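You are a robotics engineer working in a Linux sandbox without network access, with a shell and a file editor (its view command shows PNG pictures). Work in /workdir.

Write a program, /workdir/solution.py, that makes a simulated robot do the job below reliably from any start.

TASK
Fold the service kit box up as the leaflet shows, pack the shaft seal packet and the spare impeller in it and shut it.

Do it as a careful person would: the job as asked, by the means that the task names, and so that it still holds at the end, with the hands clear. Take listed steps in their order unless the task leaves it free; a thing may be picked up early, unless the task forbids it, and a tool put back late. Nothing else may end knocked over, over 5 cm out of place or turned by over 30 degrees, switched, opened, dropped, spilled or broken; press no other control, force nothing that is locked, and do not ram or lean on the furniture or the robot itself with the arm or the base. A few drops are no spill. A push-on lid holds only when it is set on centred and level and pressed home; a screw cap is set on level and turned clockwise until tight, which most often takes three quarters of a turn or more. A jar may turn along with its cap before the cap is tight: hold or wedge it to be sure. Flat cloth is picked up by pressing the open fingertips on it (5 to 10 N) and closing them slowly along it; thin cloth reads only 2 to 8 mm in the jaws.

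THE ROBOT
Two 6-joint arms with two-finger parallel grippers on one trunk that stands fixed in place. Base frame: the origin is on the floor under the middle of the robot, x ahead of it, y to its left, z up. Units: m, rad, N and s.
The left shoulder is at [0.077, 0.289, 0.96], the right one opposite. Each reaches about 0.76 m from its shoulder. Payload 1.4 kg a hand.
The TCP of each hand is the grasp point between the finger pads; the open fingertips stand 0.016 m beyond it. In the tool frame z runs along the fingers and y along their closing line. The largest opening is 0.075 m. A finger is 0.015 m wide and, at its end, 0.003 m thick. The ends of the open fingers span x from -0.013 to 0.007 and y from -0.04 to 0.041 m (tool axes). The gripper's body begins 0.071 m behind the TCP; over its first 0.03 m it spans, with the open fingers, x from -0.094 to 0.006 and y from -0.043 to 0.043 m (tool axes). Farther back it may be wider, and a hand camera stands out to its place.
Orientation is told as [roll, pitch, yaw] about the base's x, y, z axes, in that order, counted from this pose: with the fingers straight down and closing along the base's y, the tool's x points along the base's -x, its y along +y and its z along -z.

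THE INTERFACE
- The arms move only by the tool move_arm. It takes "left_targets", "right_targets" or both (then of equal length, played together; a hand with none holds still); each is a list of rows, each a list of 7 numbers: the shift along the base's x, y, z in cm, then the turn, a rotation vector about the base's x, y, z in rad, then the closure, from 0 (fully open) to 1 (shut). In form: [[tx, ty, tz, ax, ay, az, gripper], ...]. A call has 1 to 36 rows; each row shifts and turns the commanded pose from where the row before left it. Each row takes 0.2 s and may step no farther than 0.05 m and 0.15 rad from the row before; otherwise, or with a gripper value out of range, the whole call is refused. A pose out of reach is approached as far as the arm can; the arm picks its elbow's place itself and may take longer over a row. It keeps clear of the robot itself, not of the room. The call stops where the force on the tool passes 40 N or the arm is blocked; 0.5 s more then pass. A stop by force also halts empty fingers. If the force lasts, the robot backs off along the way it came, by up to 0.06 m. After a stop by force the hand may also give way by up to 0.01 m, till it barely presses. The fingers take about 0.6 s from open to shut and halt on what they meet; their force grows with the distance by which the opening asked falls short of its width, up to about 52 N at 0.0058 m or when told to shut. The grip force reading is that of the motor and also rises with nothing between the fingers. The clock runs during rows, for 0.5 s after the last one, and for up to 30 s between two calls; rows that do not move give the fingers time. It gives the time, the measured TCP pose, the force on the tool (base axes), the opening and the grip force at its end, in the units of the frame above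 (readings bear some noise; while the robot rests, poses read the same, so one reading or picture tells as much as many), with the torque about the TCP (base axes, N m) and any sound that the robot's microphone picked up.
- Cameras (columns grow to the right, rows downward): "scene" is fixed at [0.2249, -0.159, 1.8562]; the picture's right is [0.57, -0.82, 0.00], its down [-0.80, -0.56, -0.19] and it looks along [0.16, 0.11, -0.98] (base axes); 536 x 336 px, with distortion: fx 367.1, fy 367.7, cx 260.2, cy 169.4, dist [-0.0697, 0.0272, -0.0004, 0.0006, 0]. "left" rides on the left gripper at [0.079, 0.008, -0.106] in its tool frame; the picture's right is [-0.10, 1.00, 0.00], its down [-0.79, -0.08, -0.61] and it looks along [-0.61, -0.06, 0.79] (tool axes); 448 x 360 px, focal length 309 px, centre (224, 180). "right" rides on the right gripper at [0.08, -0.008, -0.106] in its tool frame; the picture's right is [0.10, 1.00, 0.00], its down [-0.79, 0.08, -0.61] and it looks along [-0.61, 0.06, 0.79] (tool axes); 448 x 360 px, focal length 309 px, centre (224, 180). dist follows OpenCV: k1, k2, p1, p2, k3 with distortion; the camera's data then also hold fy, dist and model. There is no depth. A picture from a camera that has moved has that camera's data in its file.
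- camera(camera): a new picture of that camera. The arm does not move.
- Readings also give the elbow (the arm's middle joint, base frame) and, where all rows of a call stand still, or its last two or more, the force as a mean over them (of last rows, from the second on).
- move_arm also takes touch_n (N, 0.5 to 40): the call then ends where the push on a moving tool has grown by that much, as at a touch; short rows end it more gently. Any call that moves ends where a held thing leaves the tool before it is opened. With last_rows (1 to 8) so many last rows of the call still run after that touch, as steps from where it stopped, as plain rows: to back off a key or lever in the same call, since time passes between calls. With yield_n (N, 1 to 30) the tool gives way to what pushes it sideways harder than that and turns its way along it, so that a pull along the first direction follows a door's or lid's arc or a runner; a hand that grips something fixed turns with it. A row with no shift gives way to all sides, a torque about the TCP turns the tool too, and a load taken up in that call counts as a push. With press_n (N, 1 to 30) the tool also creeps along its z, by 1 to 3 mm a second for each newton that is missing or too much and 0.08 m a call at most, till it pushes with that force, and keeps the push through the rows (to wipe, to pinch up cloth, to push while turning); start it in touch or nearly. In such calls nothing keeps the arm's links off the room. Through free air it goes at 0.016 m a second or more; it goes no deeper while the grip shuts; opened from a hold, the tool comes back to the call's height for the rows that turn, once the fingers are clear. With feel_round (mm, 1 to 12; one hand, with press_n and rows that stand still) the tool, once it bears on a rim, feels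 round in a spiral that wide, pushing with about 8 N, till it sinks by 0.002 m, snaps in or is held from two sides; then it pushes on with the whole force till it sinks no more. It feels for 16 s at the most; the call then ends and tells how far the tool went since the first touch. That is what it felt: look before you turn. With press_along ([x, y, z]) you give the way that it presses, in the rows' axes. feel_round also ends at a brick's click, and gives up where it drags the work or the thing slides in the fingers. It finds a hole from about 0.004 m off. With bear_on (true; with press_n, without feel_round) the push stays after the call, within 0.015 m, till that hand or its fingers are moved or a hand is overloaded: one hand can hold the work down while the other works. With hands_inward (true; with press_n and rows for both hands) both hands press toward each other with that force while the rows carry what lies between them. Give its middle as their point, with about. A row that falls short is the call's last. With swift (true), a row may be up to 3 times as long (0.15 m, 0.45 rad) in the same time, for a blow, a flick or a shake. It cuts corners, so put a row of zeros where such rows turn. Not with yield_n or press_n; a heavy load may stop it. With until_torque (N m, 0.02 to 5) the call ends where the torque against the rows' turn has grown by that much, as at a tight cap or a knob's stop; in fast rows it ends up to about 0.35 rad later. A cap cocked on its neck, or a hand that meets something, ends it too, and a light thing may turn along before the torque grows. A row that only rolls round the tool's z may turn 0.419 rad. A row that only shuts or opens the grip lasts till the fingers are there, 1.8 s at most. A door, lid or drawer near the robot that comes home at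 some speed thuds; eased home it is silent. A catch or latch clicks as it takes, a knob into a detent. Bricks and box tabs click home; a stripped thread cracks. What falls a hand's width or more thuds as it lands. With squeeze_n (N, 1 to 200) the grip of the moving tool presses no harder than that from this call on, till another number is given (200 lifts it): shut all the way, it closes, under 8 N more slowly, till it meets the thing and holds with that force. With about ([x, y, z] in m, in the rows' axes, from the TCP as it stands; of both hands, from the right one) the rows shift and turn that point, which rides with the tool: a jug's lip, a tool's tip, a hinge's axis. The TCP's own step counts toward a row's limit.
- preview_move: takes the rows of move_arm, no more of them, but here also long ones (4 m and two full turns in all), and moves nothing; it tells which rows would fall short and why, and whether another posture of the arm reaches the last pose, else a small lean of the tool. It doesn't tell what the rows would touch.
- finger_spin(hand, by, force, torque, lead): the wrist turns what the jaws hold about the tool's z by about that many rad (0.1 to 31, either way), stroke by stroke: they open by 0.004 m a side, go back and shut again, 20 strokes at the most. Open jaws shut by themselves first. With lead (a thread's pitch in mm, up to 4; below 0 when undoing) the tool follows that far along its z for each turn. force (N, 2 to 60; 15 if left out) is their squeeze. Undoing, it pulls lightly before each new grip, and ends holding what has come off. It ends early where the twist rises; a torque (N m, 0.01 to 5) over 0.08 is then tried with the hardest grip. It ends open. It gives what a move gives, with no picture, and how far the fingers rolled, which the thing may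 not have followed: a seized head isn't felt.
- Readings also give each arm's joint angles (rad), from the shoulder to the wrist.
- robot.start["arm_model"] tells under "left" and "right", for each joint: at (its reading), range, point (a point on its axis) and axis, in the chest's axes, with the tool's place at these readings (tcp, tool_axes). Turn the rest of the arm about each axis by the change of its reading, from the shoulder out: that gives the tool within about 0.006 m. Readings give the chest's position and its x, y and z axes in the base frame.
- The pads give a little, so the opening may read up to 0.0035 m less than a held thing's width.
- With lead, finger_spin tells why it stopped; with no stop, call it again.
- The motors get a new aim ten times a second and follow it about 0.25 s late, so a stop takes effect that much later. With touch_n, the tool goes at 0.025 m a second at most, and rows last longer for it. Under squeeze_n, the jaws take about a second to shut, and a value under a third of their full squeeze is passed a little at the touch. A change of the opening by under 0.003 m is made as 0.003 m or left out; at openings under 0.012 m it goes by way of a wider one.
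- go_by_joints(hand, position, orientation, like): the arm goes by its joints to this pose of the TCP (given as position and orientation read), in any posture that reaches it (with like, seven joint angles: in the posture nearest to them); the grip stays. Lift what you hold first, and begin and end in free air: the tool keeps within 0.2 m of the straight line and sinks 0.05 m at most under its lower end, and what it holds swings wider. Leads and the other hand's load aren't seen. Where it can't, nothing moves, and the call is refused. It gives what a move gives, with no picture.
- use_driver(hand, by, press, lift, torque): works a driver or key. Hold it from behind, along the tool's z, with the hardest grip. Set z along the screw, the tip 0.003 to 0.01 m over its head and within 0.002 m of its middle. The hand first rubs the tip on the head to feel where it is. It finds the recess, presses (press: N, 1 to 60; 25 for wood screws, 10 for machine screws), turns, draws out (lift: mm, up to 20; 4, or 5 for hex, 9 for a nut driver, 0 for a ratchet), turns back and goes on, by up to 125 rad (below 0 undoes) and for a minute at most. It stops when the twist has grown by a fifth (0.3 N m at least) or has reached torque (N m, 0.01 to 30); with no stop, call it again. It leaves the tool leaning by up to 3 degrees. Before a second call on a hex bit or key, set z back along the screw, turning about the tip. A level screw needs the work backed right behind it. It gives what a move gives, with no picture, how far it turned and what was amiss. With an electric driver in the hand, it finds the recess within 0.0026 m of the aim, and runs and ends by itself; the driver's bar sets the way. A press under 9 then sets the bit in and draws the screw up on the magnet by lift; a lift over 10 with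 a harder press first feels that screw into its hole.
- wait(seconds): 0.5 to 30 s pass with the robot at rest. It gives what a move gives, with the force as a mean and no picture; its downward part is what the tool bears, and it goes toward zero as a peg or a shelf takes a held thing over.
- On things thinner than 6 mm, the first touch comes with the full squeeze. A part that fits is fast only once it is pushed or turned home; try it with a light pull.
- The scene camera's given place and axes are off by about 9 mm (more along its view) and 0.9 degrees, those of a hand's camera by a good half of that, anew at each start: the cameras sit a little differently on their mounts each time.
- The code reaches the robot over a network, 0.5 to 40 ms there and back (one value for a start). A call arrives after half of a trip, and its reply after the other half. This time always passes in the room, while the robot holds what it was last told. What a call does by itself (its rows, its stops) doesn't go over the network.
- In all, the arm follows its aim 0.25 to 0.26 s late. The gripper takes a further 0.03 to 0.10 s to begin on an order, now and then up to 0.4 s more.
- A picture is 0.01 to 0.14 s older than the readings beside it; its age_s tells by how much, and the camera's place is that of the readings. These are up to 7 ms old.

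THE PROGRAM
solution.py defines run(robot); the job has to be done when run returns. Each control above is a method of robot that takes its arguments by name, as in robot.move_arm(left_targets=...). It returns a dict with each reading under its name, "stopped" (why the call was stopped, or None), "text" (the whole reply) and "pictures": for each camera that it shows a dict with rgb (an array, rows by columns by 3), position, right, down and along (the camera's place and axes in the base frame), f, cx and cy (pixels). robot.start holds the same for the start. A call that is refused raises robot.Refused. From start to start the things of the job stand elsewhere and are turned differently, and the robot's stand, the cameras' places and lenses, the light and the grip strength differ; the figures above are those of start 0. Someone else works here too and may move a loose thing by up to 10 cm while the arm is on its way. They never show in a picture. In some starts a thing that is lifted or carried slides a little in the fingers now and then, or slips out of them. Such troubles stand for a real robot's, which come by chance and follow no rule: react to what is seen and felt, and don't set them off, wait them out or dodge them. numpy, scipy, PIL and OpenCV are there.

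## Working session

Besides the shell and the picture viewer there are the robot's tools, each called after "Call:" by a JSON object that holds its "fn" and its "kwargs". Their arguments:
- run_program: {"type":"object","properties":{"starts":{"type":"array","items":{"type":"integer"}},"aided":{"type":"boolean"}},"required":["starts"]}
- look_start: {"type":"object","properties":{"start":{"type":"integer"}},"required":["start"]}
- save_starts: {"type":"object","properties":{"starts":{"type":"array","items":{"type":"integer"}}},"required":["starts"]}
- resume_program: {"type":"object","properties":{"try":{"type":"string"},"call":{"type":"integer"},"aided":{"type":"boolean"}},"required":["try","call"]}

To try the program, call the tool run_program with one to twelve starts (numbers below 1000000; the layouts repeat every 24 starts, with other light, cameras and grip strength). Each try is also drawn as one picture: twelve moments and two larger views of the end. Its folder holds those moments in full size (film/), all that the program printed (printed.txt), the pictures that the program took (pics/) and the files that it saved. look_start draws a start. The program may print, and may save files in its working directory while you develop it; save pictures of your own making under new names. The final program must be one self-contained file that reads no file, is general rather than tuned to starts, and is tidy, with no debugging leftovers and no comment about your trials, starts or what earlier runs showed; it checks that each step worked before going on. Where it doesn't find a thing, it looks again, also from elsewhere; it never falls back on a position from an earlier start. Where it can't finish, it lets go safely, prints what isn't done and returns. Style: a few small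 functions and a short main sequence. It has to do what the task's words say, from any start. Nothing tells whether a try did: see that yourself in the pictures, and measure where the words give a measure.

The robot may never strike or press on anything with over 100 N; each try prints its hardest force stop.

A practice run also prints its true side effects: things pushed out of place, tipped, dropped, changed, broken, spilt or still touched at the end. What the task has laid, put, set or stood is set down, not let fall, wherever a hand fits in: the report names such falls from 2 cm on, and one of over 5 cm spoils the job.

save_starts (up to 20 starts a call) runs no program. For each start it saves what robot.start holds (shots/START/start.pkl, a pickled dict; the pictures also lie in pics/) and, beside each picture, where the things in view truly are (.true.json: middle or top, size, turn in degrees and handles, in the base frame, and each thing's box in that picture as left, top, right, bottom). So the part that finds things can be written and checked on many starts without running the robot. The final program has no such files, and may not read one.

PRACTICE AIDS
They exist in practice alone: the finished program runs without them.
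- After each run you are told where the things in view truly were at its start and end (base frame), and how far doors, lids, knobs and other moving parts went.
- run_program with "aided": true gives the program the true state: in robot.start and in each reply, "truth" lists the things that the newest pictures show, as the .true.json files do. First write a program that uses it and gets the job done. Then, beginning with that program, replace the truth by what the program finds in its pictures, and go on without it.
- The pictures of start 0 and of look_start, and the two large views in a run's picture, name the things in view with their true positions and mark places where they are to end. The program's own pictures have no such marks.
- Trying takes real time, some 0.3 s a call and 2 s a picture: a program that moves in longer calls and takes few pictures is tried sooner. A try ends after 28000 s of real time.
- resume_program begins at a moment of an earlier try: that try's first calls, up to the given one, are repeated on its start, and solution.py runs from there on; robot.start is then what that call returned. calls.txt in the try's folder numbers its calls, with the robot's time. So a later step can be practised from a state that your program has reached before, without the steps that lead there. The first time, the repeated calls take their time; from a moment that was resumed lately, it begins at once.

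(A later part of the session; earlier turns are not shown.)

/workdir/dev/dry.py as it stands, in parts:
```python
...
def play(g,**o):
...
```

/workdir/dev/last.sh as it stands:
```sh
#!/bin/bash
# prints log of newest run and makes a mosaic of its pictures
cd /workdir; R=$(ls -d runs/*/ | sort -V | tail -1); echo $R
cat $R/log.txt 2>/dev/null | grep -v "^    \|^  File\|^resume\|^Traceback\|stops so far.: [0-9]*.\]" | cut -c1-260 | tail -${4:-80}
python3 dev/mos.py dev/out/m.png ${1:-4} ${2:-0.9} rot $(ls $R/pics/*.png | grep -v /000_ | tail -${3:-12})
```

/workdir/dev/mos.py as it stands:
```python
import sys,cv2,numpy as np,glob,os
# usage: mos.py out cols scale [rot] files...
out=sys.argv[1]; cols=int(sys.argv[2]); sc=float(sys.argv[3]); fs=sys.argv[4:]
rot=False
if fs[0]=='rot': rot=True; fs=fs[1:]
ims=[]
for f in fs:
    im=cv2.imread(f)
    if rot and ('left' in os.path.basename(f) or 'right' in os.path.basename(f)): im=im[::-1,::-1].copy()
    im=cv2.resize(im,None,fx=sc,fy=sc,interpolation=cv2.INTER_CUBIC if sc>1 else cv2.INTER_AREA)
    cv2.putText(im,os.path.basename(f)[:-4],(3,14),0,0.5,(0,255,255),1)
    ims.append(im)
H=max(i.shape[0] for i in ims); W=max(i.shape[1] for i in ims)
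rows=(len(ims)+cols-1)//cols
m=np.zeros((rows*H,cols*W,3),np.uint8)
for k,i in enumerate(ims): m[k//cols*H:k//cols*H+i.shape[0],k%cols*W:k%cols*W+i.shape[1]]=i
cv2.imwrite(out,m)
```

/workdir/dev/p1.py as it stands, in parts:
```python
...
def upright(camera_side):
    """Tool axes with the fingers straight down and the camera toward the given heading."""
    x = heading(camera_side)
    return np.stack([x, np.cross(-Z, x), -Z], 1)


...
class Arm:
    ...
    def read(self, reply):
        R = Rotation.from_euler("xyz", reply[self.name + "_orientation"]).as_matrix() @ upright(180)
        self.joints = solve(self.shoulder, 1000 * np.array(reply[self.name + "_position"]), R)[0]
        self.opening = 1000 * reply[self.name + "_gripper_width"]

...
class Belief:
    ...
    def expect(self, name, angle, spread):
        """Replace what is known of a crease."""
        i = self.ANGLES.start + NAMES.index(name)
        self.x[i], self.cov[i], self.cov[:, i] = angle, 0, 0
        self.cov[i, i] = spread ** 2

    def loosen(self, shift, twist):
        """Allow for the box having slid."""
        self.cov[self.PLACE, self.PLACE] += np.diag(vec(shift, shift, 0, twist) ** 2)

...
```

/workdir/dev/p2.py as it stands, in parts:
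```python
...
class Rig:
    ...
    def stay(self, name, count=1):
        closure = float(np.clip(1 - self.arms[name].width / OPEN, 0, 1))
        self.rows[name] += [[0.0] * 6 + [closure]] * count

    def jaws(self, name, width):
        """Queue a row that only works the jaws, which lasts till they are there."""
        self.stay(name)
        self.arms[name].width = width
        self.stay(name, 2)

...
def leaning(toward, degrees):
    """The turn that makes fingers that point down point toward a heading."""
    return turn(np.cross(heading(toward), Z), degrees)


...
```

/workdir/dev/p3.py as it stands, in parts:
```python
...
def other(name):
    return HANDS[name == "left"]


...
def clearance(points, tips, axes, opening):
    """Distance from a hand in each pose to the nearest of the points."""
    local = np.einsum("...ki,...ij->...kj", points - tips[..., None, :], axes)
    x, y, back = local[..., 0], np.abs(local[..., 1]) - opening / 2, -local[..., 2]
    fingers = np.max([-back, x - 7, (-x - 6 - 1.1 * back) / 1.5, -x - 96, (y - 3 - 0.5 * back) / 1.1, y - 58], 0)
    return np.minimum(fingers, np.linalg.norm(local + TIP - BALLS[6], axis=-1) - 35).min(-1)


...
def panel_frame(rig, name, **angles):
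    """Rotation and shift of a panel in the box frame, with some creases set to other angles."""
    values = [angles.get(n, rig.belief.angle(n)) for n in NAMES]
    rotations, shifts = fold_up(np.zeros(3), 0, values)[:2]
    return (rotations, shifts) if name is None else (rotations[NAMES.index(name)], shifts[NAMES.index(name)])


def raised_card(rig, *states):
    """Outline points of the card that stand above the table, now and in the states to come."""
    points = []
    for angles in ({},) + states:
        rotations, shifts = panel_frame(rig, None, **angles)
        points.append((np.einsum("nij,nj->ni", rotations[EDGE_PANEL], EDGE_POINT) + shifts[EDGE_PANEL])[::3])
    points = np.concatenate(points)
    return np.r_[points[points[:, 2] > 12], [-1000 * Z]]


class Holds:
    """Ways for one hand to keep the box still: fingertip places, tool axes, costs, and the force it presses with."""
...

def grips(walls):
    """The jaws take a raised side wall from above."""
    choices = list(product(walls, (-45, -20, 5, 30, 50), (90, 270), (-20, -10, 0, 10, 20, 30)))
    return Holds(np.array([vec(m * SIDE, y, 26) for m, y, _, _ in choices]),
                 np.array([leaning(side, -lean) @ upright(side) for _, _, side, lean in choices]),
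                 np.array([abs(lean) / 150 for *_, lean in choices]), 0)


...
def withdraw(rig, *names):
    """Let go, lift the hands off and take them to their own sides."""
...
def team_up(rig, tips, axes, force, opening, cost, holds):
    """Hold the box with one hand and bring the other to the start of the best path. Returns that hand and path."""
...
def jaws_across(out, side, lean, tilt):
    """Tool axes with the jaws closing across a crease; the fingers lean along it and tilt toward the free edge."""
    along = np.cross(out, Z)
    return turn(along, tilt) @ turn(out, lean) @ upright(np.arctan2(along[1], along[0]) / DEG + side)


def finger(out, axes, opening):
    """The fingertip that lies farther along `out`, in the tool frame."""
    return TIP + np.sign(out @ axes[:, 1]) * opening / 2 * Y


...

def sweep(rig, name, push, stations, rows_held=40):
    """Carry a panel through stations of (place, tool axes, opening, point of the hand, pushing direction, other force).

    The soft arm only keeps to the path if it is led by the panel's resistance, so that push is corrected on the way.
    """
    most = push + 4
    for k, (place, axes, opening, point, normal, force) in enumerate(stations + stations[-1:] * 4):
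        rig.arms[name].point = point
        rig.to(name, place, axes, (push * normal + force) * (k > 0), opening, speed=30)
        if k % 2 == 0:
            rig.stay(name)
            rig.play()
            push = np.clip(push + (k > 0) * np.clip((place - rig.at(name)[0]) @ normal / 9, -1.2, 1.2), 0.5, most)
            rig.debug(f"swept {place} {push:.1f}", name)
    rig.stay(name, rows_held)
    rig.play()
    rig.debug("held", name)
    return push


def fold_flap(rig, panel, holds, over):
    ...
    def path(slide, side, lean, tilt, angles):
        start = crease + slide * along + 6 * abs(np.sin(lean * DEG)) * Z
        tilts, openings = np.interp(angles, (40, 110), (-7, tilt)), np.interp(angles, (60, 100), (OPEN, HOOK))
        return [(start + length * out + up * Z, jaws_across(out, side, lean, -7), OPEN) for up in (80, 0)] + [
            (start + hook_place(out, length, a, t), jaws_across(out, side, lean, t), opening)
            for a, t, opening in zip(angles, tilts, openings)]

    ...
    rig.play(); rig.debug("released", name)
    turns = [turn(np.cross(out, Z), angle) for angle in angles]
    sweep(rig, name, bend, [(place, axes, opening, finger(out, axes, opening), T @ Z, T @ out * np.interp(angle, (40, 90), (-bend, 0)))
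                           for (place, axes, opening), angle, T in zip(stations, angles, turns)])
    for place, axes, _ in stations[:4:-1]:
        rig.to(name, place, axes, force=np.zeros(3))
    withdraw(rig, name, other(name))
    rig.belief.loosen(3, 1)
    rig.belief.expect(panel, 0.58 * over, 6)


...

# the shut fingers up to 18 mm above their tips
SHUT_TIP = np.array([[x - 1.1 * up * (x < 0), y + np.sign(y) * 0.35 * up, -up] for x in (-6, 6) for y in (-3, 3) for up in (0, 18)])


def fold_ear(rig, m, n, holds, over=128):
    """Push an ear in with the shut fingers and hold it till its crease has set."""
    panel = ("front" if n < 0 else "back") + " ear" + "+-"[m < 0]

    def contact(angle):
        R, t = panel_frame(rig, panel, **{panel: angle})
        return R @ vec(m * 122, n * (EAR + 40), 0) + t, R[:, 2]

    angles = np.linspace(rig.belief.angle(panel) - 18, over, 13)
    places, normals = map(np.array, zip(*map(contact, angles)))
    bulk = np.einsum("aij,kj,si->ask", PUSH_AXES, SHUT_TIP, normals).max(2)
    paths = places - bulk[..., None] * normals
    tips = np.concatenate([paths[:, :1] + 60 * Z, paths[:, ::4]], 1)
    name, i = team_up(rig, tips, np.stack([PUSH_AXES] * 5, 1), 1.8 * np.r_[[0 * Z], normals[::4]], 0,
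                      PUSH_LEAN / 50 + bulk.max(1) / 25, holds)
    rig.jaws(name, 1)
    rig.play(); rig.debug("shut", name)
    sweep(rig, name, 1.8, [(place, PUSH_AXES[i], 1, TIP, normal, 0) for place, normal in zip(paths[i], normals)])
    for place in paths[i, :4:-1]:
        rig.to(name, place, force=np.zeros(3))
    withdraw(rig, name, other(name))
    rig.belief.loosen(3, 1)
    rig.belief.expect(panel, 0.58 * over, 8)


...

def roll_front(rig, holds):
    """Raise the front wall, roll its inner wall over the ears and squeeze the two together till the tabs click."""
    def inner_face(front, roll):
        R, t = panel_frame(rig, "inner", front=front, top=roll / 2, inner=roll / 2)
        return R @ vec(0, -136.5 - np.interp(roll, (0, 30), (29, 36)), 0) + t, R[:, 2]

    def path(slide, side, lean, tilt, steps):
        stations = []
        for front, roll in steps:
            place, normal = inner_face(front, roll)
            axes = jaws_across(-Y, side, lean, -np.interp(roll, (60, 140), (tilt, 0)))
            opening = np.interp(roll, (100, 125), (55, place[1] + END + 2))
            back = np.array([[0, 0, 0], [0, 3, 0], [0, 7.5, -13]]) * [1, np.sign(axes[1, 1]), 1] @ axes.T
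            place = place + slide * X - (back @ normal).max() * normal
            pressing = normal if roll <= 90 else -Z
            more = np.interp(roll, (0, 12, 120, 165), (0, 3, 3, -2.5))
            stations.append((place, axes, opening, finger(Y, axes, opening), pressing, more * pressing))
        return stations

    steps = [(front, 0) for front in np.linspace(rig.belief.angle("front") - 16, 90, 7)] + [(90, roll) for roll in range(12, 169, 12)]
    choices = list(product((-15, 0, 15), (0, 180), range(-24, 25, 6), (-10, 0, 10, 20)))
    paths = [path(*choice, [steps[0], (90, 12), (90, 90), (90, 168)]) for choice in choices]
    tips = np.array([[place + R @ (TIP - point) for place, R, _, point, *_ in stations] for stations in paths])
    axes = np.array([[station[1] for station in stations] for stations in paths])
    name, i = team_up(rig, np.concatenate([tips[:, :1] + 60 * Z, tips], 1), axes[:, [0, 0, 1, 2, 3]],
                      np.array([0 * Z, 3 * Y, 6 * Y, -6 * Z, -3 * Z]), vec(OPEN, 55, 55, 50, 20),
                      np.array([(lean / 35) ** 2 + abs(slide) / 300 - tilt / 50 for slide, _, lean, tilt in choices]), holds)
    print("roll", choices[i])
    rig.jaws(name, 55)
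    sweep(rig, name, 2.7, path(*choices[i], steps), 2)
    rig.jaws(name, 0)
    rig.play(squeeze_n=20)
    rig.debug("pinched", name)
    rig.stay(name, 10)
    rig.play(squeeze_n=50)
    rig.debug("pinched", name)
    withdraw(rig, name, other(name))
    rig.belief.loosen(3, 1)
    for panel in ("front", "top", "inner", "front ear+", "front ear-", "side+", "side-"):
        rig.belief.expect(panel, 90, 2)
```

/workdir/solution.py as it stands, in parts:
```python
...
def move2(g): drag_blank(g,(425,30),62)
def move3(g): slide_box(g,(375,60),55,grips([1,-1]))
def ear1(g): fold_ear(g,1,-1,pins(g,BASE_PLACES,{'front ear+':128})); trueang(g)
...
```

```bash
cd /workdir; dev/last.sh 4 0.9 12 120
```

```text
runs/068_start21/
slide left 0.9770751750837846 [-86.5 -45.   26. ]
153 hold 0.91 l:-87,-44,21 P0,0,2 w2.3 g25 box[370  69 741] 57 t0 fe-=9 s-=89 be+=-1 s+=81 fe+=77
154 slid l:-54,-21,25 P-0,0,1 w2.3 g26 box[402  99 744] 37 t1 s-=88
look 0.82
159 == move4 box[402  99 742] 37 t0 fe-=31 s-=81 s+=81 fe+=77 | est[410.2  86.4 744.6  36.1] s-=80 s+=81 fe-=77 fe+=77
right [ 1.2  0.8 30. ] z [ 2.1  1.2 -9.7] x [-9.8  0.3 -2.1] hold [-25.  55.   3.] [  0.   0. -10.] [-7.1 -7.1  0. ]
162 hold 0.73 l:-25,58,1 P0,1,-17 w75.0 g0
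look 0.98
front (0, 0, 12, -28)
165 at edge r:2,-182,2 P0,5,-5 w75.0 g1
167 lifted r:2,-135,69 P-0,4,-2 w75.0 g1 fe-=34 s-=69 in=13 tp=52 fr=16
168 released r:1,-198,6 P1,-0,-2 w74.7 g0 s-=67 in=-0 tp=25 fr=2
169 swept [   0.  -178.2    5.2] 2.3 r:-0,-180,3 P0,0,0 w74.7 g0
170 swept [   0.  -171.1   29.8] 1.9 r:-1,-162,29 P-0,2,2 w74.9 g0 in=4 tp=34 fr=10
171 swept [   0.  -157.8   52.2] 1.8 r:-0,-148,45 P-0,2,2 w74.9 g1 in=6 tp=41 fr=16
172 swept [   0.  -138.9   69.8] 1.7 r:-1,-133,64 P0,2,0 w74.9 g0 fe-=42 s-=64 in=8 tp=47 fr=23
173 swept [   0.  -116.3   81.4] 2.0 r:-1,-118,78 P0,2,-0 w67.3 g1 fe-=56 s-=63 fr=37
174 swept [  0.  -94.1  86.1] 2.3 r:-0,-97,86 P1,3,-1 w53.0 g1 fe-=66 tp=50 fr=50 s+=79 fe+=78
175 swept [  0.  -75.1  87.7] 2.1 r:-0,-74,91 P1,3,-2 w37.6 g1 fe-=78 tp=46 fr=67 s+=77 fe+=83
176 swept [  0.  -75.1  87.7] 2.0 r:-0,-74,91 P1,2,-2 w37.6 g0
177 swept [  0.  -75.1  87.7] 1.7 r:-0,-73,91 P1,2,-2 w37.6 g0
179 held r:-0,-73,91 P1,2,-2 w37.6 g0 fr=68
183 == front box[402  99 741] 36 t0 fe-=57 s-=64 in=1 tp=26 fr=37 s+=77 fe+=77 | est[408.   88.  745.2  35.7] s-=64 s+=77 fe-=57 fe+=77 fr=37 tp=26
right [ 0.9  0.8 26.7] z [ 4.1  3.1 -8.6] x [-9.1  1.4 -3.8] hold [25. 55.  6.] [ 1.3 -4.8 -8.7] [-2.2  8.4 -5. ]
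186 hold 0.98 l:20,61,2 P0,1,-18 w74.9 g0
look 0.88
roll (-15, 0, 24, 20)
189 swept [ -15.  -165.2   18.7] 2.7 r:-13,-165,22 P1,0,-1 w54.9 g0
190 swept [ -15.  -150.    53.4] 1.5 r:-10,-140,60 P-0,1,-0 w54.9 g0 fe-=58 fr=39
191 swept [ -15.  -120.3   79.5] 1.2 r:-12,-117,80 P0,1,-0 w54.9 g0 fe-=69 s-=63 tp=29 fr=52
192 swept [-15.  -81.1  90.4] 1.5 r:-12,-84,89 P1,2,-1 w54.9 g0 fe-=81 in=3 tp=33 fr=73 s+=75 fe+=84
193 swept [-15.  -64.4  94.3] 0.5 r:-15,-55,91 P-0,2,-1 w54.7 g0 fe-=100 s-=65 in=4 tp=34 fr=90 fe+=96
194 swept [-15.  -48.8  86.8] 0.5 r:-15,-45,84 P0,2,-3 w54.9 g0 fe-=108 s-=68 in=6 tp=40 fr=93 s+=76 fe+=104
195 swept [-15.  -38.8  72.7] 0.6 r:-15,-38,73 P2,2,-6 w54.9 g0 fe-=115 s-=74 in=12 tp=51 s+=78 fe+=110
196 swept [-15.  -35.5  56.8] 1.6 r:-15,-36,66 P4,3,-12 w54.9 g0 fe-=120 s-=78 in=20 tp=55 s+=80 fe+=114
197 swept [-15.  -38.7  41.2] 2.8 r:-15,-36,62 P6,3,-17 w43.9 g0 s-=80 in=27 s+=82
198 swept [-15.  -47.7  28.4] 4.0 r:-14,-39,61 P8,1,-18 w31.5 g2 fe-=121 s-=82 in=32 s+=83
199 swept [-15.  -60.8  20.3] 5.2 r:-9,-50,60 P9,0,-18 w18.9 g2 fe-=115 s-=83 in=26 tp=59
200 swept [-15.  -60.8  20.3] 6.4 r:-10,-50,60 P8,0,-19 w18.9 g2 in=25 tp=60
201 swept [-15.  -60.8  20.3] 6.7 r:-10,-50,59 P8,0,-20 w18.7 g2 in=24 tp=62
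202 held r:-9,-50,59 P8,0,-20 w18.7 g2 s+=84
204 pinched r:-5,-51,58 P7,1,-19 w0.0 g46 fe-=108 s-=86 in=23 tp=68 fr=91 s+=86 fe+=109
206 pinched r:-5,-51,58 P7,1,-19 w0.0 g45 tp=69
211 == roll box[403  99 741] 37 t0 fe-=80 s-=80 in=13 tp=46 fr=52 s+=81 fe+=80 | est[406.6  88.2 745.1  35.8] s-=80 s+=81 fe-=80 fe+=80 fr=52 tp=46 in=13
```

```bash
cd /workdir; rm -f dev/ck/068* dev/ck/065* dev/ck/062*; python3 - <<'E'
s=open('dev/p3.py').read()
s=s.replace("@ normal / 9, -1.2, 1.2), 0.5, most)","@ normal / 9, -2.5, 1.2), 0.3, most)")
s=s.replace("def sweep(rig, name, push, stations, rows_held=40):","def sweep(rig, name, push, stations, rows_held=15):")
s=s.replace("def fold_ear(rig, m, n, holds, over=128):","def fold_ear(rig, m, n, holds, over=141):")
s=s.replace("return R @ vec(m * 122, n * (EAR + 40), 0) + t, R[:, 2]","return R @ vec(m * 113, n * (EAR + 46), 0) + t, R[:, 2]")
s=s.replace("for y in (-3, 3) for up in (0, 18)])","for y in (-3, 3) for up in (0, 22)])").replace("up to 18 mm","up to 22 mm")
s=s.replace("rig.belief.expect(panel, 0.58 * over, 6)","rig.belief.expect(panel, 0.635 * over - 6, 6)").replace("rig.belief.expect(panel, 0.58 * over, 8)","rig.belief.expect(panel, 0.635 * over - 6, 8)")
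s=s.replace('''def grips(walls):
    """The jaws take a raised side wall from above."""
    choices = list(product(walls, (-45, -20, 5, 30, 50), (90, 270), (-20, -10, 0, 10, 20, 30)))
    return Holds(np.array([vec(m * SIDE, y, 26) for m, y, _, _ in choices]),
                 np.array([leaning(side, -lean) @ upright(side) for _, _, side, lean in choices]),
                 np.array([abs(lean) / 150 for *_, lean in choices]), 0)''','''def grips(rig):
    """The jaws take a raised side wall from above."""
    choices = list(product((1, -1), (-45, -25, -5, 15, 35, 50), (90, 270), (-20, -10, 0, 10, 20, 30)))
    tips = np.array([vec(m * SIDE, y, 26) for m, y, _, _ in choices])
    axes = np.array([leaning(side, -lean) @ upright(side) for _, _, side, lean in choices])
    card = raised_card(rig)
    room = clearance(card[np.abs(card[:, 0]) < SIDE - 8], tips, axes, OPEN)
    return Holds(tips, axes, np.array([abs(lean) / 150 for *_, lean in choices]) + np.maximum(2 - room / 5, 0), 0)''')
s=s.replace("    return np.r_[points[points[:, 2] > 12], [-1000 * Z]]","    return np.r_[points[points[:, 2] > 12], [-1000 * Z]]")
open('dev/p3.py','w').write(s)
s=open('solution.py').read()
s=s.replace("138","152").replace("128","141").replace("grips([1,-1])","grips(g)")
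open('solution.py','w').write(s)
E
python3 dev/dry.py 061_start21_move2 side1 side2 move3 ear1 ear2 move4 front roll
```

```text
right [ 1.   0.8 16.5] z [ 1.2  2.1 -9.7] x [-0.3  9.8  2.1] hold [40. 20.  4.] [-1.7  0.4 -9.8] [-9.5  2.5  1.7]
look 1
side- (0, 0, -12, -28)
  GAP 10
== side1 2.2
left [ 1.1  0.4 -0.3] z [-1.2  0.  -9.9] x [ 0. 10. -0.] hold [-40.  60.   6.] [ 5.  -0.  -8.7] [-8.7  0.  -5. ]
look 1
side+ (40, 180, 0, -28)
== side2 1.0
slide left 0.9805567121085659 [86.5 15.  26. ]
look 1
== move3 0.0
left [-0.4  0.4 26.8] z [-2.3 -4.1 -8.8] x [-5.3  8.2 -2.3] hold [-40. -60.   6.] [ 5.  -0.  -8.7] [-8.7  0.  -5. ]
look 1
== ear1 0.8
right [-0.1  0.7 28.8] z [ 2.7  1.5 -9.5] x [-0.2  9.9  1.5] hold [20.  0.  6.] [-4.8 -1.3 -8.7] [ 8.4  2.2 -5. ]
look 1
== ear2 1.8
slide left 0.9773818578580422 [-86.5  -5.   26. ]
look 1
== move4 0.1
right [ 1.2  0.8 31.1] z [ 2.1  1.2 -9.7] x [-9.8  0.3 -2.1] hold [ 0. 55.  6.] [-0.  -5.  -8.7] [ 0.   8.7 -5. ]
look 1
front (0, 0, 12, -28)
== front 0.5
right [ 1.2  0.8 21. ] z [ 2.1  3.3 -9.2] x [-9.8  0.7 -2. ] hold [ 0. 55.  6.] [-0.  -5.  -8.7] [ 0.   8.7 -5. ]
look 1
roll (-15, 0, 12, 20)
== roll 0.7
```

Call:
{"fn": "resume_program", "kwargs": {"try": "061_start21", "call": 53, "aided": true}}

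```text
start 21: the program ran to its end; ended at 431 s after 145 calls; force stops 0; side effects: kit box is still touched; kit box front is still touched; kit box inner is still touched; picture: runs/069_start21/film.png
truly, at the start (base frame, m): service kit box middle [0.501, 0.055, 0.741], turned 19.0 degrees; shaft seal packet middle [0.767, -0.179, 0.749], turned -83.0 degrees; service kit box inside top [0.5, 0.056, 0.743], turned 19.0 degrees; spare impeller middle [0.632, -0.221, 0.748], turned -42.0 degrees; service kit box lid flap middle [0.407, 0.334, 0.741], turned to 0.0 degrees (shut 90.0, open 0.0); service kit box left front ear middle [0.426, -0.079, 0.741], turned to -0.0 degrees (shut 90.0, open 0.0); service kit box lid middle [0.436, 0.245, 0.741], turned to 0.0 degrees (shut 90.0, open 0.0); service kit box left side middle [0.393, 0.018, 0.741], turned to -0.0 degrees (shut 90.0, open 0.0); service kit box left lid wing middle [0.339, 0.216, 0.741], turned to 0.0 degrees (shut 90.0, open 0.0); service kit box right lid wing middle [0.532, 0.281, 0.741], turned to 0.0 degrees (shut 90.0, open 0.0); service kit box inner wall middle [0.552, -0.1, 0.741], turned to -0.0 degrees (shut 90.0, open 0.0); service kit box wall top middle [0.543, -0.072, 0.741], turned to -0.0 degrees (shut 90.0, open 0.0); service kit box front wall middle [0.534, -0.043, 0.741], turned to -0.0 degrees (shut 90.0, open 0.0); service kit box left back ear middle [0.361, 0.116, 0.741], turned to 0.0 degrees (shut 90.0, open 0.0); service kit box back wall middle [0.468, 0.152, 0.741], turned to -0.0 degrees (shut 90.0, open 0.0); service kit box right back ear middle [0.575, 0.188, 0.741], turned to 0.0 degrees (shut 90.0, open 0.0)
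truly, at the end (base frame, m): service kit box middle [0.4, 0.1, 0.742], turned 37.0 degrees; shaft seal packet middle [0.767, -0.179, 0.749], turned -83.0 degrees; service kit box inside top [0.399, 0.101, 0.743], turned 37.0 degrees; spare impeller middle [0.632, -0.221, 0.748], turned -42.0 degrees; service kit box wall top middle [0.445, 0.04, 0.797], turned to 48.3 degrees (shut 90.0, open 0.0); service kit box inner wall middle [0.439, 0.049, 0.774], turned to 114.7 degrees (shut 90.0, open 0.0); service kit box front wall middle [0.446, 0.038, 0.768], turned to 89.5 degrees (shut 90.0, open 0.0); service kit box back wall middle [0.339, 0.183, 0.741], turned to 0.0 degrees (shut 90.0, open 0.0); service kit box left front ear middle [0.397, 0.006, 0.77], turned to 89.6 degrees (shut 90.0, open 0.0); service kit box right front ear middle [0.491, 0.076, 0.77], turned to 89.6 degrees (shut 90.0, open 0.0); service kit box left back ear middle [0.266, 0.128, 0.768], turned to -6.6 degrees (shut 90.0, open 0.0); service kit box right back ear middle [0.41, 0.235, 0.768], turned to -0.5 degrees (shut 90.0, open 0.0); service kit box left side middle [0.33, 0.048, 0.768], turned to 86.6 degrees (shut 90.0, open 0.0); service kit box right side middle [0.471, 0.153, 0.768], turned to 86.6 degrees (shut 90.0, open 0.0); service kit box lid middle [0.28, 0.262, 0.741], turned to -0.0 degrees (shut 90.0, open 0.0); service kit box left lid wing middle [0.196, 0.203, 0.742], turned to 0.3 degrees (shut 90.0, open 0.0)
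truly, parts that move: service kit box lid flap turns from 90 (shut) to 0 (open) degrees: 0 at the start, 0 to 0.3 on the way, 0.2 at the end; service kit box left front ear turns from 90 (shut) to 0 (open) degrees: -0 at the start, -19.3 to 139.7 on the way, 89.6 at the end; service kit box lid turns from 90 (shut) to 0 (open) degrees: 0 at the start, -0.2 to 0.1 on the way, -0 at the end; service kit box left side turns from 90 (shut) to 0 (open) degrees: -0 at the start, -0 to 143.2 on the way, 86.6 at the end; service kit box left lid wing turns from 90 (shut) to 0 (open) degrees: 0 at the start, 0 to 0.4 on the way, 0.3 at the end; service kit box right lid wing turns from 90 (shut) to 0 (open) degrees: 0 at the start, 0 to 0.6 on the way, 0.5 at the end; service kit box inner wall turns from 90 (shut) to 0 (open) degrees: -0 at the start, -0.1 to 114.7 on the way, 114.7 at the end; service kit box wall top turns from 90 (shut) to 0 (open) degrees: -0 at the start, -0 to 56.2 on the way, 48.3 at the end
```

```bash
cd /workdir; dev/last.sh 4 0.9 12 150 | cut -c1-150
```

```text
runs/069_start21/
right [ 1.   0.8 16.5] z [ 1.2  2.1 -9.7] x [-0.3  9.8  2.1] hold [40. 20.  4.] [-1.7  0.4 -9.8] [-9.5  2.5  1.7]
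56 hold 0.84 l:39,20,2 P0,1,-17 w75.0 g0 box[426  47 741] 54 t0
look 0.94
side- (0, 0, -12, -28)
59 at edge r:-137,-0,2 P6,1,-5 w75.0 g0
61 lifted r:-130,-1,25 P9,0,-0 w75.0 g0 s-=26
62 released r:-151,1,5 P0,-1,1 w75.0 g0 s-=9
63 swept [-134.3    0.     5.2] 3.7 r:-137,-1,4 P0,1,-1 w75.0 g0
64 swept [-127.4    0.    16.1] 4.3 r:-133,-1,14 P6,1,-1 w75.0 g0 s-=19
65 swept [-110.9    0.    35.5] 5.5 r:-122,-1,33 P7,1,0 w75.0 g0 s-=42
66 swept [-92.6   0.   42.8] 4.1 r:-81,-2,47 P4,-0,1 w47.7 g2 s-=98
67 swept [-76.5   0.   42. ] 3.2 r:-67,-2,46 P2,-0,0 w27.8 g1 s-=116
68 swept [-62.1   0.   35.1] 2.9 r:-56,-0,38 P2,-0,-2 w27.7 g0 s-=132
69 swept [-51.4   0.   23.1] 3.8 r:-51,-0,32 P5,1,-6 w27.7 g0 fe-=-11 s-=140 be-=-11
70 swept [-51.4   0.   23.1] 4.5 r:-50,-1,31 P5,1,-7 w27.7 g0 fe-=-16 s-=142 be-=-16
71 swept [-51.4   0.   23.1] 5.1 r:-50,-1,30 P5,1,-7 w27.7 g0 fe-=-18 be-=-18
72 held r:-50,-1,30 P5,1,-7 w27.7 g0 be-=-19
76 == side1 box[427  48 741] 55 t0 fe-=-7 s-=84 be-=-7 | est[431.3  38.8 743.8  53.6] s-=84 fe-=-7 be-=-7
left [ 1.1  0.8 -0.1] z [-1.2  0.  -9.9] x [ 0. 10. -0.] hold [-40.  60.   6.] [ 5.  -0.  -8.7] [-8.7  0.  -5. ]
79 hold 0.97 r:-46,62,1 P1,0,-18 w74.7 g0
look 0.97
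side+ (40, 180, 0, -28)
82 at edge l:137,39,0 P-6,-0,-2 w75.0 g0
84 lifted l:128,39,29 P-10,-0,3 w75.0 g0 s+=32
85 released l:152,39,6 P0,0,-0 w75.0 g0 s+=13
86 swept [134.3  40.    4. ] 3.7 l:137,42,3 P-1,-1,2 w75.0 g0 s+=14
87 swept [127.4  40.   14.8] 3.9 l:130,42,15 P-6,-1,3 w75.0 g0 s+=27
88 swept [110.9  40.   34.2] 3.7 l:111,43,37 P-5,-0,0 w75.0 g0 s+=59
89 swept [92.6 40.  41.6] 3.7 l:92,43,43 P-4,-0,-1 w49.1 g2 s+=81
90 swept [76.5 40.  40.8] 3.7 l:75,42,44 P-3,-0,-1 w30.2 g0 s+=105
91 swept [62.1 40.  33.8] 3.4 l:59,41,33 P-2,-0,-1 w27.2 g1 s+=132
92 swept [51.4 40.  21.8] 4.3 l:56,39,29 P-3,0,-7 w27.0 g0 be+=-7 s+=138 fe+=-7
93 swept [51.4 40.  21.8] 5.2 l:55,40,29 P-4,0,-7 w27.0 g0 be+=-10 s+=140 fe+=-10
94 swept [51.4 40.  21.8] 6.0 l:55,40,28 P-4,0,-7 w27.2 g0 be+=-12 fe+=-12
95 held l:55,40,28 P-4,0,-7 w27.2 g0
99 == side2 box[427  48 741] 54 t0 fe-=-7 s-=84 be-=-7 be+=-1 s+=82 fe+=-1 | est[430.7  37.1 744.3  53.6] s-=84 s+=82 fe-=-7 be-=-7
slide left 0.9805983484619922 [86.5 15.  26. ]
102 hold 1.00 l:86,17,23 P-0,-0,1 w2.3 g24 s+=90
103 slid l:72,75,27 P-0,-0,0 w2.3 g25 box[373  69 744] 56 t1 s+=89
look 1.0
108 == move3 box[373  69 742] 56 t0 fe-=-7 s-=84 be-=-7 s+=82 | est[379.2  56.3 744.3  55.9] s-=83 s+=82 fe-=-8 be-=-7
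left [-0.4  0.8 31.4] z [-2.3 -4.1 -8.8] x [-5.3  8.2 -2.3] hold [-40. -60.   6.] [ 5.  -0.  -8.7] [-8.7  0.  -5. ]
111 hold 0.99 r:-45,-59,1 P1,0,-18 w74.7 g0
look 0.72
114 shut l:112,-120,86 P0,0,-0 w0.0 g11
115 swept [ 111.5 -114.5   24.8] 1.8 l:110,-115,25 P0,0,0 w0.0 g11
116 swept [  95.6 -120.5   27. ] 1.1 l:89,-119,26 P-1,0,0 w0.0 g11 s+=86 fe+=8
117 swept [  76.  -119.4   29.7] 1.2 l:78,-118,26 P-1,1,0 w0.0 g11 s+=92 fe+=20
118 swept [  56.9 -107.8   32.3] 2.4 l:73,-116,28 P-3,2,0 w0.0 g11 s+=94 fe+=27
119 swept [ 45.2 -94.2  33.9] 3.6 l:66,-106,32 P-3,4,2 w0.0 g11 s+=93 fe+=47
120 swept [ 39.7 -73.9  34.7] 3.5 l:59,-82,34 P-2,4,1 w0.0 g11 box[370  69 741] 57 t0 fe+=108
121 swept [ 46.2 -49.9  33.8] 2.7 l:61,-56,36 P0,2,0 w0.0 g12 fe+=149
122 swept [ 46.2 -49.9  33.8] 2.0 l:57,-54,35 P0,2,-0 w0.0 g11 fe+=148
123 swept [ 46.2 -49.9  33.8] 1.5 l:57,-54,36 P-0,2,-0 w0.0 g11
124 held l:57,-54,35 P-0,2,-0 w0.0 g11
128 == ear1 box[370  69 742] 57 t0 fe-=-7 s-=84 be-=-7 s+=82 fe+=86 | est[376.9  58.2 744.3  55.7] s-=83 s+=82 fe-=-7 fe+=86 be-=-7
right [-0.2  0.7 31.7] z [ 3.1  0.  -9.5] x [ 0. 10.  0.] hold [20.  0.  6.] [-4.8 -1.3 -8.7] [ 8.4  2.2 -5. ]
131 hold 0.90 l:21,2,4 P-0,0,-19 w74.9 g0
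look 0.75
134 shut r:-127,-106,83 P-0,-0,1 w0.0 g14
135 swept [-127.1 -106.1   23.5] 1.8 r:-128,-104,21 P0,-0,0 w0.0 g14
136 swept [ -95.5 -119.5   27.1] 0.7 r:-86,-121,30 P0,0,-0 w0.0 g14 fe-=9
137 swept [ -75.1 -117.9   29.5] 0.9 r:-76,-119,28 P1,1,-0 w0.0 g15 fe-=19 s-=88
138 swept [ -56.1 -106.1   31.7] 1.1 r:-56,-107,29 P0,1,1 w0.0 g14 fe-=49
139 swept [-44.6 -84.7  33. ] 0.9 r:-45,-84,30 P0,1,-0 w0.0 g14 fe-=84
140 swept [-42.5 -66.9  33.2] 0.9 r:-45,-68,30 P0,1,-0 w0.0 g14 fe-=110
141 swept [-47.8 -48.   32.6] 1.0 r:-49,-51,31 P0,1,-2 w0.0 g14 fe-=138
142 swept [-47.8 -48.   32.6] 1.0 r:-49,-50,31 P-0,1,-1 w0.0 g13 fe-=139
143 swept [-47.8 -48.   32.6] 1.0 r:-49,-50,31 P-0,1,-1 w0.0 g14
144 held r:-49,-50,31 P-0,1,-1 w0.0 g14
148 == ear2 box[370  69 741] 57 t0 fe-=81 s-=83 be-=-7 s+=82 fe+=86 | est[374.8  59.6 744.2  56.9] s-=84 s+=82 fe-=81 fe+=85 be-=-7
slide left 0.9744296238254988 [-86.5  -5.   26. ]
151 hold 0.92 l:-87,-4,22 P0,-0,1 w2.3 g25 s-=89
152 slid l:-40,16,27 P0,-0,-1 w2.3 g26 box[402  99 744] 36 t2 s-=88
look 0.94
157 == move4 box[402  99 742] 36 t0 fe-=81 s-=84 be-=-7 s+=82 fe+=86 | est[410.1  85.7 744.3  35.9] s-=84 s+=82 fe-=81 fe+=85 be-=-7
right [ 1.2  0.8 30. ] z [ 2.1  1.2 -9.7] x [-9.8  0.3 -2.1] hold [-25.  55.   3.] [  0.   0. -10.] [-7.1 -7.1  0. ]
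160 hold 0.93 l:-26,58,1 P0,1,-17 w75.0 g0
look 0.98
front (0, 0, 12, -28)
163 at edge r:1,-181,2 P-0,5,-4 w75.0 g2
165 lifted r:0,-134,66 P-1,4,-1 w74.9 g1 in=13 tp=56 fr=12
166 released r:0,-197,3 P-0,-0,-0 w74.6 g0 in=-0 tp=28 fr=-0
167 swept [   0.  -178.2    5.2] 2.3 r:0,-180,2 P0,0,-0 w74.7 g0
168 swept [   0.  -171.1   29.8] 1.9 r:2,-162,29 P-0,2,1 w74.7 g0 in=4 tp=38 fr=7
169 swept [   0.  -157.8   52.2] 1.9 r:0,-149,45 P-1,2,3 w74.7 g0 in=6 tp=45 fr=13
170 swept [   0.  -138.9   69.8] 1.9 r:-0,-133,62 P-1,2,3 w74.7 g1 in=7 tp=50 fr=21
171 swept [   0.  -116.3   81.4] 2.0 r:-1,-116,77 P-0,2,1 w68.3 g1 fr=35
172 swept [  0.  -94.1  86.1] 2.3 r:-1,-96,84 P0,2,0 w52.9 g1 in=8 tp=54 fr=48
173 swept [  0.  -75.1  87.7] 1.9 r:-1,-72,89 P0,2,-1 w37.4 g0 fe-=85 s-=82 tp=49 fr=67
174 swept [  0.  -75.1  87.7] 1.6 r:-1,-72,89 P0,2,-1 w37.4 g1
175 swept [  0.  -75.1  87.7] 1.3 r:-1,-72,89 P0,1,-1 w37.4 g0
176 held r:-1,-72,89 P0,1,-1 w37.4 g1
180 == front box[402  99 741] 36 t0 fe-=81 s-=82 in=1 tp=29 fr=36 be-=-7 s+=82 fe+=85 | est[408.2  87.9 744.6  35.4] s-=82 s+=82 fe-=81 fe+=85 be-=-7 
right [ 1.2  0.8 20.4] z [ 2.1  3.3 -9.2] x [-9.8  0.7 -2. ] hold [ 0. 55.  6.] [ 1.3 -4.8 -8.7] [-2.2  8.4 -5. ]
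183 hold 0.97 l:-4,60,3 P1,-0,-20 w74.9 g0
look 0.91
roll (-15, 0, 12, 20)
186 swept [ -15.  -165.5   17.4] 2.7 r:-14,-165,20 P0,0,-1 w54.9 g0
187 swept [ -15.  -150.5   52.8] 1.4 r:-15,-139,59 P-0,1,-0 w55.0 g0 fr=38
188 swept [ -15.  -120.5   79.4] 1.0 r:-15,-117,79 P0,1,-0 w54.9 g0 tp=31 fr=52
189 swept [-15.  -80.9  90.4] 1.4 r:-14,-84,87 P1,2,-1 w54.9 g0 fe-=86 s-=80 in=3 tp=36 fr=72
190 swept [-15.  -64.4  94.3] 0.3 r:-17,-55,89 P-0,2,-0 w54.9 g0 fe-=92 in=4 tp=38 fr=88 fe+=91
191 swept [-15.  -48.8  86.8] 0.3 r:-17,-45,82 P0,1,-2 w54.9 g0 fe-=98 in=7 tp=46 fr=91 fe+=97
192 swept [-15.  -38.8  72.7] 0.5 r:-16,-41,74 P1,2,-7 w55.0 g0 in=18 tp=47 fe+=101
193 swept [-15.  -35.5  56.8] 0.9 r:-17,-38,60 P1,1,-7 w55.0 g0 s-=81 in=47 tp=43 fe+=98
194 swept [-15.  -38.7  41.2] 2.1 r:-17,-40,52 P2,1,-9 w44.1 g0 fe-=96 s-=83 in=63 tp=41 fe+=96
195 swept [-15.  -47.7  28.4] 3.3 r:-16,-46,42 P2,1,-9 w31.5 g5 fe-=92 s-=84 in=86 s+=84 fe+=92
196 swept [-15.  -60.8  20.3] 4.5 r:-16,-59,41 P3,0,-10 w23.1 g16 in=99 tp=39
197 swept [-15.  -60.8  20.3] 5.7 r:-16,-61,41 P3,1,-11 w19.0 g16 fe-=91 s-=85 in=106 fr=90 s+=85 fe+=91
   ! 198 ['stopped in row 3 (right hand): the held thing left the tool; the commanded pose is now the measured one']
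p1.Stuck: a move was cut short: stopped in row 3 (right hand): the held thing left the tool; the commanded pose is now the measured one

198 failed l:-1,55,5 P0,0,-19 w75.0 g0 r:-16,-61,41 P0,0,-1 w13.4 g28 box[400 100 742] 37 t0 fe-=90 s-=87 in=115 tp=48 fr=90 be-=-7 s+=87 fe+=90 | est
```

```bash
cd /workdir; python3 - <<'E'
s=open('dev/p3.py').read()
s=s.replace("np.interp(roll, (0, 30), (29, 36))","np.interp(roll, (0, 40), (29, 40))")
s=s.replace("opening = np.interp(roll, (100, 125), (55, place[1] + END + 2))","opening = np.interp(roll, (100, 125), (58, place[1] + END + 6))")
s=s.replace("more = np.interp(roll, (0, 12, 120, 165), (0, 3, 3, -2.5))","more = np.interp(roll, (0, 24, 60), (0, 3, 6))")
s=s.replace("[(90, roll) for roll in range(12, 169, 12)]","[(90, roll) for roll in np.r_[12:73:12, 80:137:7]]").replace("(90, 168)])","(90, 136)])")
s=s.replace("sweep(rig, name, 2.7, path(*choices[i], steps), 2)","sweep(rig, name, 2.0, path(*choices[i], steps), 2)")
s=s.replace('''    rig.jaws(name, 0)
    rig.play(squeeze_n=20)
    rig.debug("pinched", name)
    rig.stay(name, 10)
    rig.play(squeeze_n=50)
    rig.debug("pinched", name)
''','''    for squeeze in (10, 25, 50):
        rig.jaws(name, 0)
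        rig.stay(name, 5)
        rig.play(squeeze_n=squeeze)
        rig.debug("pinched", name)
''')
open('dev/p3.py','w').write(s)
E
sed -i 's/152/142/g' solution.py; python3 dev/dry.py 069_start21_front roll
```

```text
right [ 0.9  0.6 22.6] z [ 4.1  3.1 -8.6] x [-9.1  1.4 -3.8] hold [25. 55.  6.] [ 1.3 -4.8 -8.7] [-2.2  8.4 -5. ]
look 1
roll (-15, 0, 24, 20)
== roll 0.8
```

Call:
{"fn": "resume_program", "kwargs": {"try": "069_start21", "call": 180, "aided": true}}

```text
start 21: the program ran to its end; ended at 448 s after 30 calls; force stops 0; side effects: none; picture: runs/070_start21/film.png
truly, at the start (base frame, m): service kit box middle [0.501, 0.055, 0.741], turned 19.0 degrees; shaft seal packet middle [0.767, -0.179, 0.749], turned -83.0 degrees; service kit box inside top [0.5, 0.056, 0.743], turned 19.0 degrees; spare impeller middle [0.632, -0.221, 0.748], turned -42.0 degrees; service kit box lid flap middle [0.407, 0.334, 0.741], turned to 0.0 degrees (shut 90.0, open 0.0); service kit box left front ear middle [0.426, -0.079, 0.741], turned to -0.0 degrees (shut 90.0, open 0.0); service kit box lid middle [0.436, 0.245, 0.741], turned to 0.0 degrees (shut 90.0, open 0.0); service kit box left side middle [0.393, 0.018, 0.741], turned to -0.0 degrees (shut 90.0, open 0.0); service kit box left lid wing middle [0.339, 0.216, 0.741], turned to 0.0 degrees (shut 90.0, open 0.0); service kit box right lid wing middle [0.532, 0.281, 0.741], turned to 0.0 degrees (shut 90.0, open 0.0); service kit box inner wall middle [0.552, -0.1, 0.741], turned to -0.0 degrees (shut 90.0, open 0.0); service kit box wall top middle [0.543, -0.072, 0.741], turned to -0.0 degrees (shut 90.0, open 0.0); service kit box front wall middle [0.534, -0.043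, 0.741], turned to -0.0 degrees (shut 90.0, open 0.0); service kit box left back ear middle [0.361, 0.116, 0.741], turned to 0.0 degrees (shut 90.0, open 0.0); service kit box back wall middle [0.468, 0.152, 0.741], turned to -0.0 degrees (shut 90.0, open 0.0); service kit box right back ear middle [0.575, 0.188, 0.741], turned to 0.0 degrees (shut 90.0, open 0.0)
truly, at the end (base frame, m): service kit box middle [0.403, 0.098, 0.741], turned 36.0 degrees; shaft seal packet middle [0.767, -0.179, 0.749], turned -83.0 degrees; service kit box inside top [0.402, 0.099, 0.743], turned 36.0 degrees; spare impeller middle [0.632, -0.221, 0.748], turned -42.0 degrees; service kit box lid flap middle [0.228, 0.335, 0.742], turned to 0.2 degrees (shut 90.0, open 0.0); service kit box right lid wing middle [0.364, 0.323, 0.742], turned to 0.4 degrees (shut 90.0, open 0.0); service kit box lid middle [0.284, 0.26, 0.742], turned to -0.4 degrees (shut 90.0, open 0.0); service kit box right back ear middle [0.415, 0.234, 0.768], turned to -0.5 degrees (shut 90.0, open 0.0); service kit box left lid wing middle [0.199, 0.202, 0.742], turned to 0.3 degrees (shut 90.0, open 0.0); service kit box back wall middle [0.342, 0.181, 0.742], turned to 0.3 degrees (shut 90.0, open 0.0); service kit box left back ear middle [0.268, 0.126, 0.768], turned to -6.6 degrees (shut 90.0, open 0.0); service kit box right side middle [0.475, 0.151, 0.768], turned to 82.5 degrees (shut 90.0, open 0.0); service kit box left side middle [0.331, 0.045, 0.768], turned to 84.0 degrees (shut 90.0, open 0.0); service kit box left front ear middle [0.4, 0.0, 0.771], turned to 82.6 degrees (shut 90.0, open 0.0); service kit box right front ear middle [0.497, 0.073, 0.772], turned to 85.6 degrees (shut 90.0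, open 0.0); service kit box inner wall middle [0.455, 0.027, 0.802], turned to 68.6 degrees (shut 90.0, open 0.0)
truly, parts that move: service kit box lid flap turns from 90 (shut) to 0 (open) degrees: 0 at the start, 0 to 0.3 on the way, 0.2 at the end; service kit box left front ear turns from 90 (shut) to 0 (open) degrees: -0 at the start, -19.3 to 139.7 on the way, 82.6 at the end; service kit box lid turns from 90 (shut) to 0 (open) degrees: 0 at the start, -0.4 to 0.1 on the way, -0.4 at the end; service kit box left side turns from 90 (shut) to 0 (open) degrees: -0 at the start, -0 to 143.2 on the way, 84 at the end; service kit box left lid wing turns from 90 (shut) to 0 (open) degrees: 0 at the start, 0 to 0.4 on the way, 0.3 at the end; service kit box right lid wing turns from 90 (shut) to 0 (open) degrees: 0 at the start, 0 to 0.6 on the way, 0.4 at the end; service kit box inner wall turns from 90 (shut) to 0 (open) degrees: -0 at the start, -0.1 to 122.7 on the way, 68.6 at the end; service kit box wall top turns from 90 (shut) to 0 (open) degrees: -0 at the start, -0 to 57.8 on the way, 30.8 at the end
```

```bash
cd /workdir; dev/last.sh 4 0.9 12 150 | cut -c1-180
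```

```text
runs/070_start21/
right [ 0.9  0.6 22.6] z [ 4.1  3.1 -8.6] x [-9.1  1.4 -3.8] hold [25. 55.  6.] [ 1.3 -4.8 -8.7] [-2.2  8.4 -5. ]
183 hold 0.99 l:20,60,3 P1,0,-19 w75.0 g0 box[402  99 741] 36 t0 fe-=81 s-=82 in=1 tp=29 fr=36 be-=-7 s+=82 fe+=85
look 0.84
roll (-15, 0, 24, 20)
186 swept [ -15.  -165.3   18. ] 2.0 r:-14,-165,23 P1,0,-1 w57.8 g0
187 swept [ -15.  -150.3   53. ] 1.2 r:-12,-143,56 P-1,0,0 w58.0 g0 fr=38
188 swept [ -15.  -120.5   79.4] 1.1 r:-14,-119,78 P0,1,-1 w57.8 g0 tp=31 fr=51
189 swept [-15.  -81.1  90.4] 1.4 r:-14,-84,87 P-0,2,-0 w57.8 g0 fe-=86 s-=80 in=3 tp=36 fr=74
190 swept [-15.  -64.   95.3] 0.3 r:-17,-55,90 P-1,2,0 w57.8 g0 fe-=92 in=4 tp=38 fr=89 fe+=92
191 swept [-15.  -45.8  89.5] 0.3 r:-19,-41,83 P-0,2,-3 w57.8 g0 fe-=99 in=8 tp=48 fr=92 fe+=99
192 swept [-15.  -35.   73.9] 0.3 r:-19,-35,68 P0,2,-6 w58.0 g0 in=35 tp=44
193 swept [-15.  -32.   63.1] 0.3 r:-19,-36,59 P2,2,-9 w58.0 g0 fe-=97 s-=82 in=52 tp=41
194 swept [-15.  -31.7  52.7] 0.4 r:-19,-37,53 P2,2,-10 w58.0 g0 fe-=96 in=67 tp=36 fe+=96
195 swept [-15.  -33.9  42.7] 0.3 r:-19,-33,37 P1,0,-7 w52.3 g0 fe-=93 s-=84 in=83 tp=40 s+=84 fe+=93
196 swept [-15.  -38.3  33.5] 0.3 r:-19,-36,23 P-1,-1,-4 w44.5 g0 fe-=89 in=92 tp=41 fr=88 fe+=89
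197 swept [-15.  -41.3  29.4] 0.3 r:-19,-40,20 P-0,-0,-5 w41.0 g2 in=98
198 swept [-15.  -41.3  29.4] 0.3 r:-19,-39,17 P-1,-1,-4 w40.7 g2 s-=85 tp=42 s+=85
199 held r:-19,-40,17 P-1,-1,-4 w40.7 g1
201 pinched r:-19,-43,14 P-2,-0,-2 w32.9 g7 in=107
203 pinched r:-19,-50,12 P-2,1,-1 w12.1 g8 s-=87 in=123 tp=54 fr=90 s+=88
205 pinched r:-19,-52,12 P-2,1,-1 w8.5 g44 in=122 tp=58
210 == roll box[403  98 741] 36 t0 fe-=83 s-=84 in=69 tp=31 fr=51 be-=-7 s+=82 fe+=86 | est[404.9  89.5 744.6  35.6] s-=84 s+=82 fe-=83 fe+=86 be-=-7 fr=51 tp=31 in=69
```

```bash
cd /workdir; rm dev/ck/070*; python3 - <<'E'
s=open('dev/p3.py').read()
a=s.index('def roll_front')
s=s[:a]+'''# the angles of the front wall, its top and its inner wall; how far along that the finger pushes; how hard
ROLL = [(30, 0, 0, 18, 0), (42, 0, 0, 17, 1), (52, 10, 0, 16, 2), (62, 20, 0, 15, 2.5), (72, 25, 0, 14, 3), (82, 30, 0, 14, 3.5),
        (90, 35, 0, 14, 5), (90, 45, 5, 14, 9), (90, 55, 8, 14, 11), (90, 65, 8, 14, 12), (90, 75, 8, 14, 13),
        (90, 85, 8, 14, 14), (90, 90, 8, 14, 15), (90, 90, 8, 14, 15), (90, 90, 8, 14, 15), (90, 85, 8, 22, 10), (90, 85, 8, 30, 8),
        (90, 85, 10, 38, 7), (90, 85, 18, 40, 7), (90, 85, 26, 40, 7), (90, 85, 34, 40, 7), (90, 85, 42, 40, 7), (90, 85, 50, 40, 7)]


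def roll_front(rig, holds):
    """Raise the front wall, roll its inner wall over the ears and squeeze the two together till the tabs click."""
    def path(slide, side, lean, tilt, steps):
        stations = []
        for front, top, inner, radius, push in steps:
            R, t = panel_frame(rig, "inner", front=front, top=top, inner=inner)
            place, normal = R @ vec(slide, -136.5 - radius, 0) + t, R[:, 2]
            axes = jaws_across(-Y, side, lean, -np.interp(top + inner, (60, 140), (tilt, 0)))
            opening = np.interp(top + inner, (100, 125), (58, place[1] + END + 6))
            back = np.array([[0, 0, 0], [0, 3, 0], [0, 7.5, -13]]) * [1, np.sign(axes[1, 1]), 1] @ axes.T
            pressing = normal if top + inner <= 90 else -Z
            stations.append((place - (back @ normal).max() * normal, axes, opening, finger(Y, axes, opening), pressing, push * pressing))
        return stations

    choices = list(product((-15, 0, 15), (0, 180), range(-24, 25, 6), (-10, 0, 10, 20)))
    paths = [path(*choice, [ROLL[k] for k in (0, 8, 12, -1)]) for choice in choices]
    tips = np.array([[place + R @ (TIP - point) for place, R, _, point, *_ in stations] for stations in paths])
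    axes = np.array([[station[1] for station in stations] for stations in paths])
    name, i = team_up(rig, np.concatenate([tips[:, :1] + 60 * Z, tips], 1), axes[:, [0, 0, 1, 2, 3]],
                      np.array([0 * Z] + [station[5] for station in paths[0]]), vec(OPEN, 58, 58, 58, 40),
                      np.array([(lean / 35) ** 2 + abs(slide) / 300 - tilt / 50 for slide, _, lean, tilt in choices]), holds)
    print("roll", choices[i])
    rig.jaws(name, 58)
    sweep(rig, name, 0, path(*choices[i], ROLL), 2)
    for squeeze in (10, 25, 50):
        rig.jaws(name, 0)
        rig.stay(name, 5)
        rig.play(squeeze_n=squeeze)
        rig.debug("pinched", name)
    withdraw(rig, name, other(name))
    rig.belief.loosen(3, 1)
    for panel in ("front", "top", "inner", "front ear+", "front ear-", "side+", "side-"):
        rig.belief.expect(panel, 90, 2)
'''
s=s.replace("most = push + 4\n","least, most = push - 2, push + 2.5\n").replace("-2.5, 1.2), 0.3, most)","-2.5, 1.2), least, most)")
open('dev/p3.py','w').write(s)
E
python3 dev/dry.py 069_start21_front roll
```

```text
right [ 1.2  0.8 15.6] z [ 2.1  3.3 -9.2] x [-9.8  0.7 -2. ] hold [ 0. 55.  6.] [ 1.3 -4.8 -8.7] [-2.2  8.4 -5. ]
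look 1
roll (-15, 0, 12, 20)
== roll 0.8
```

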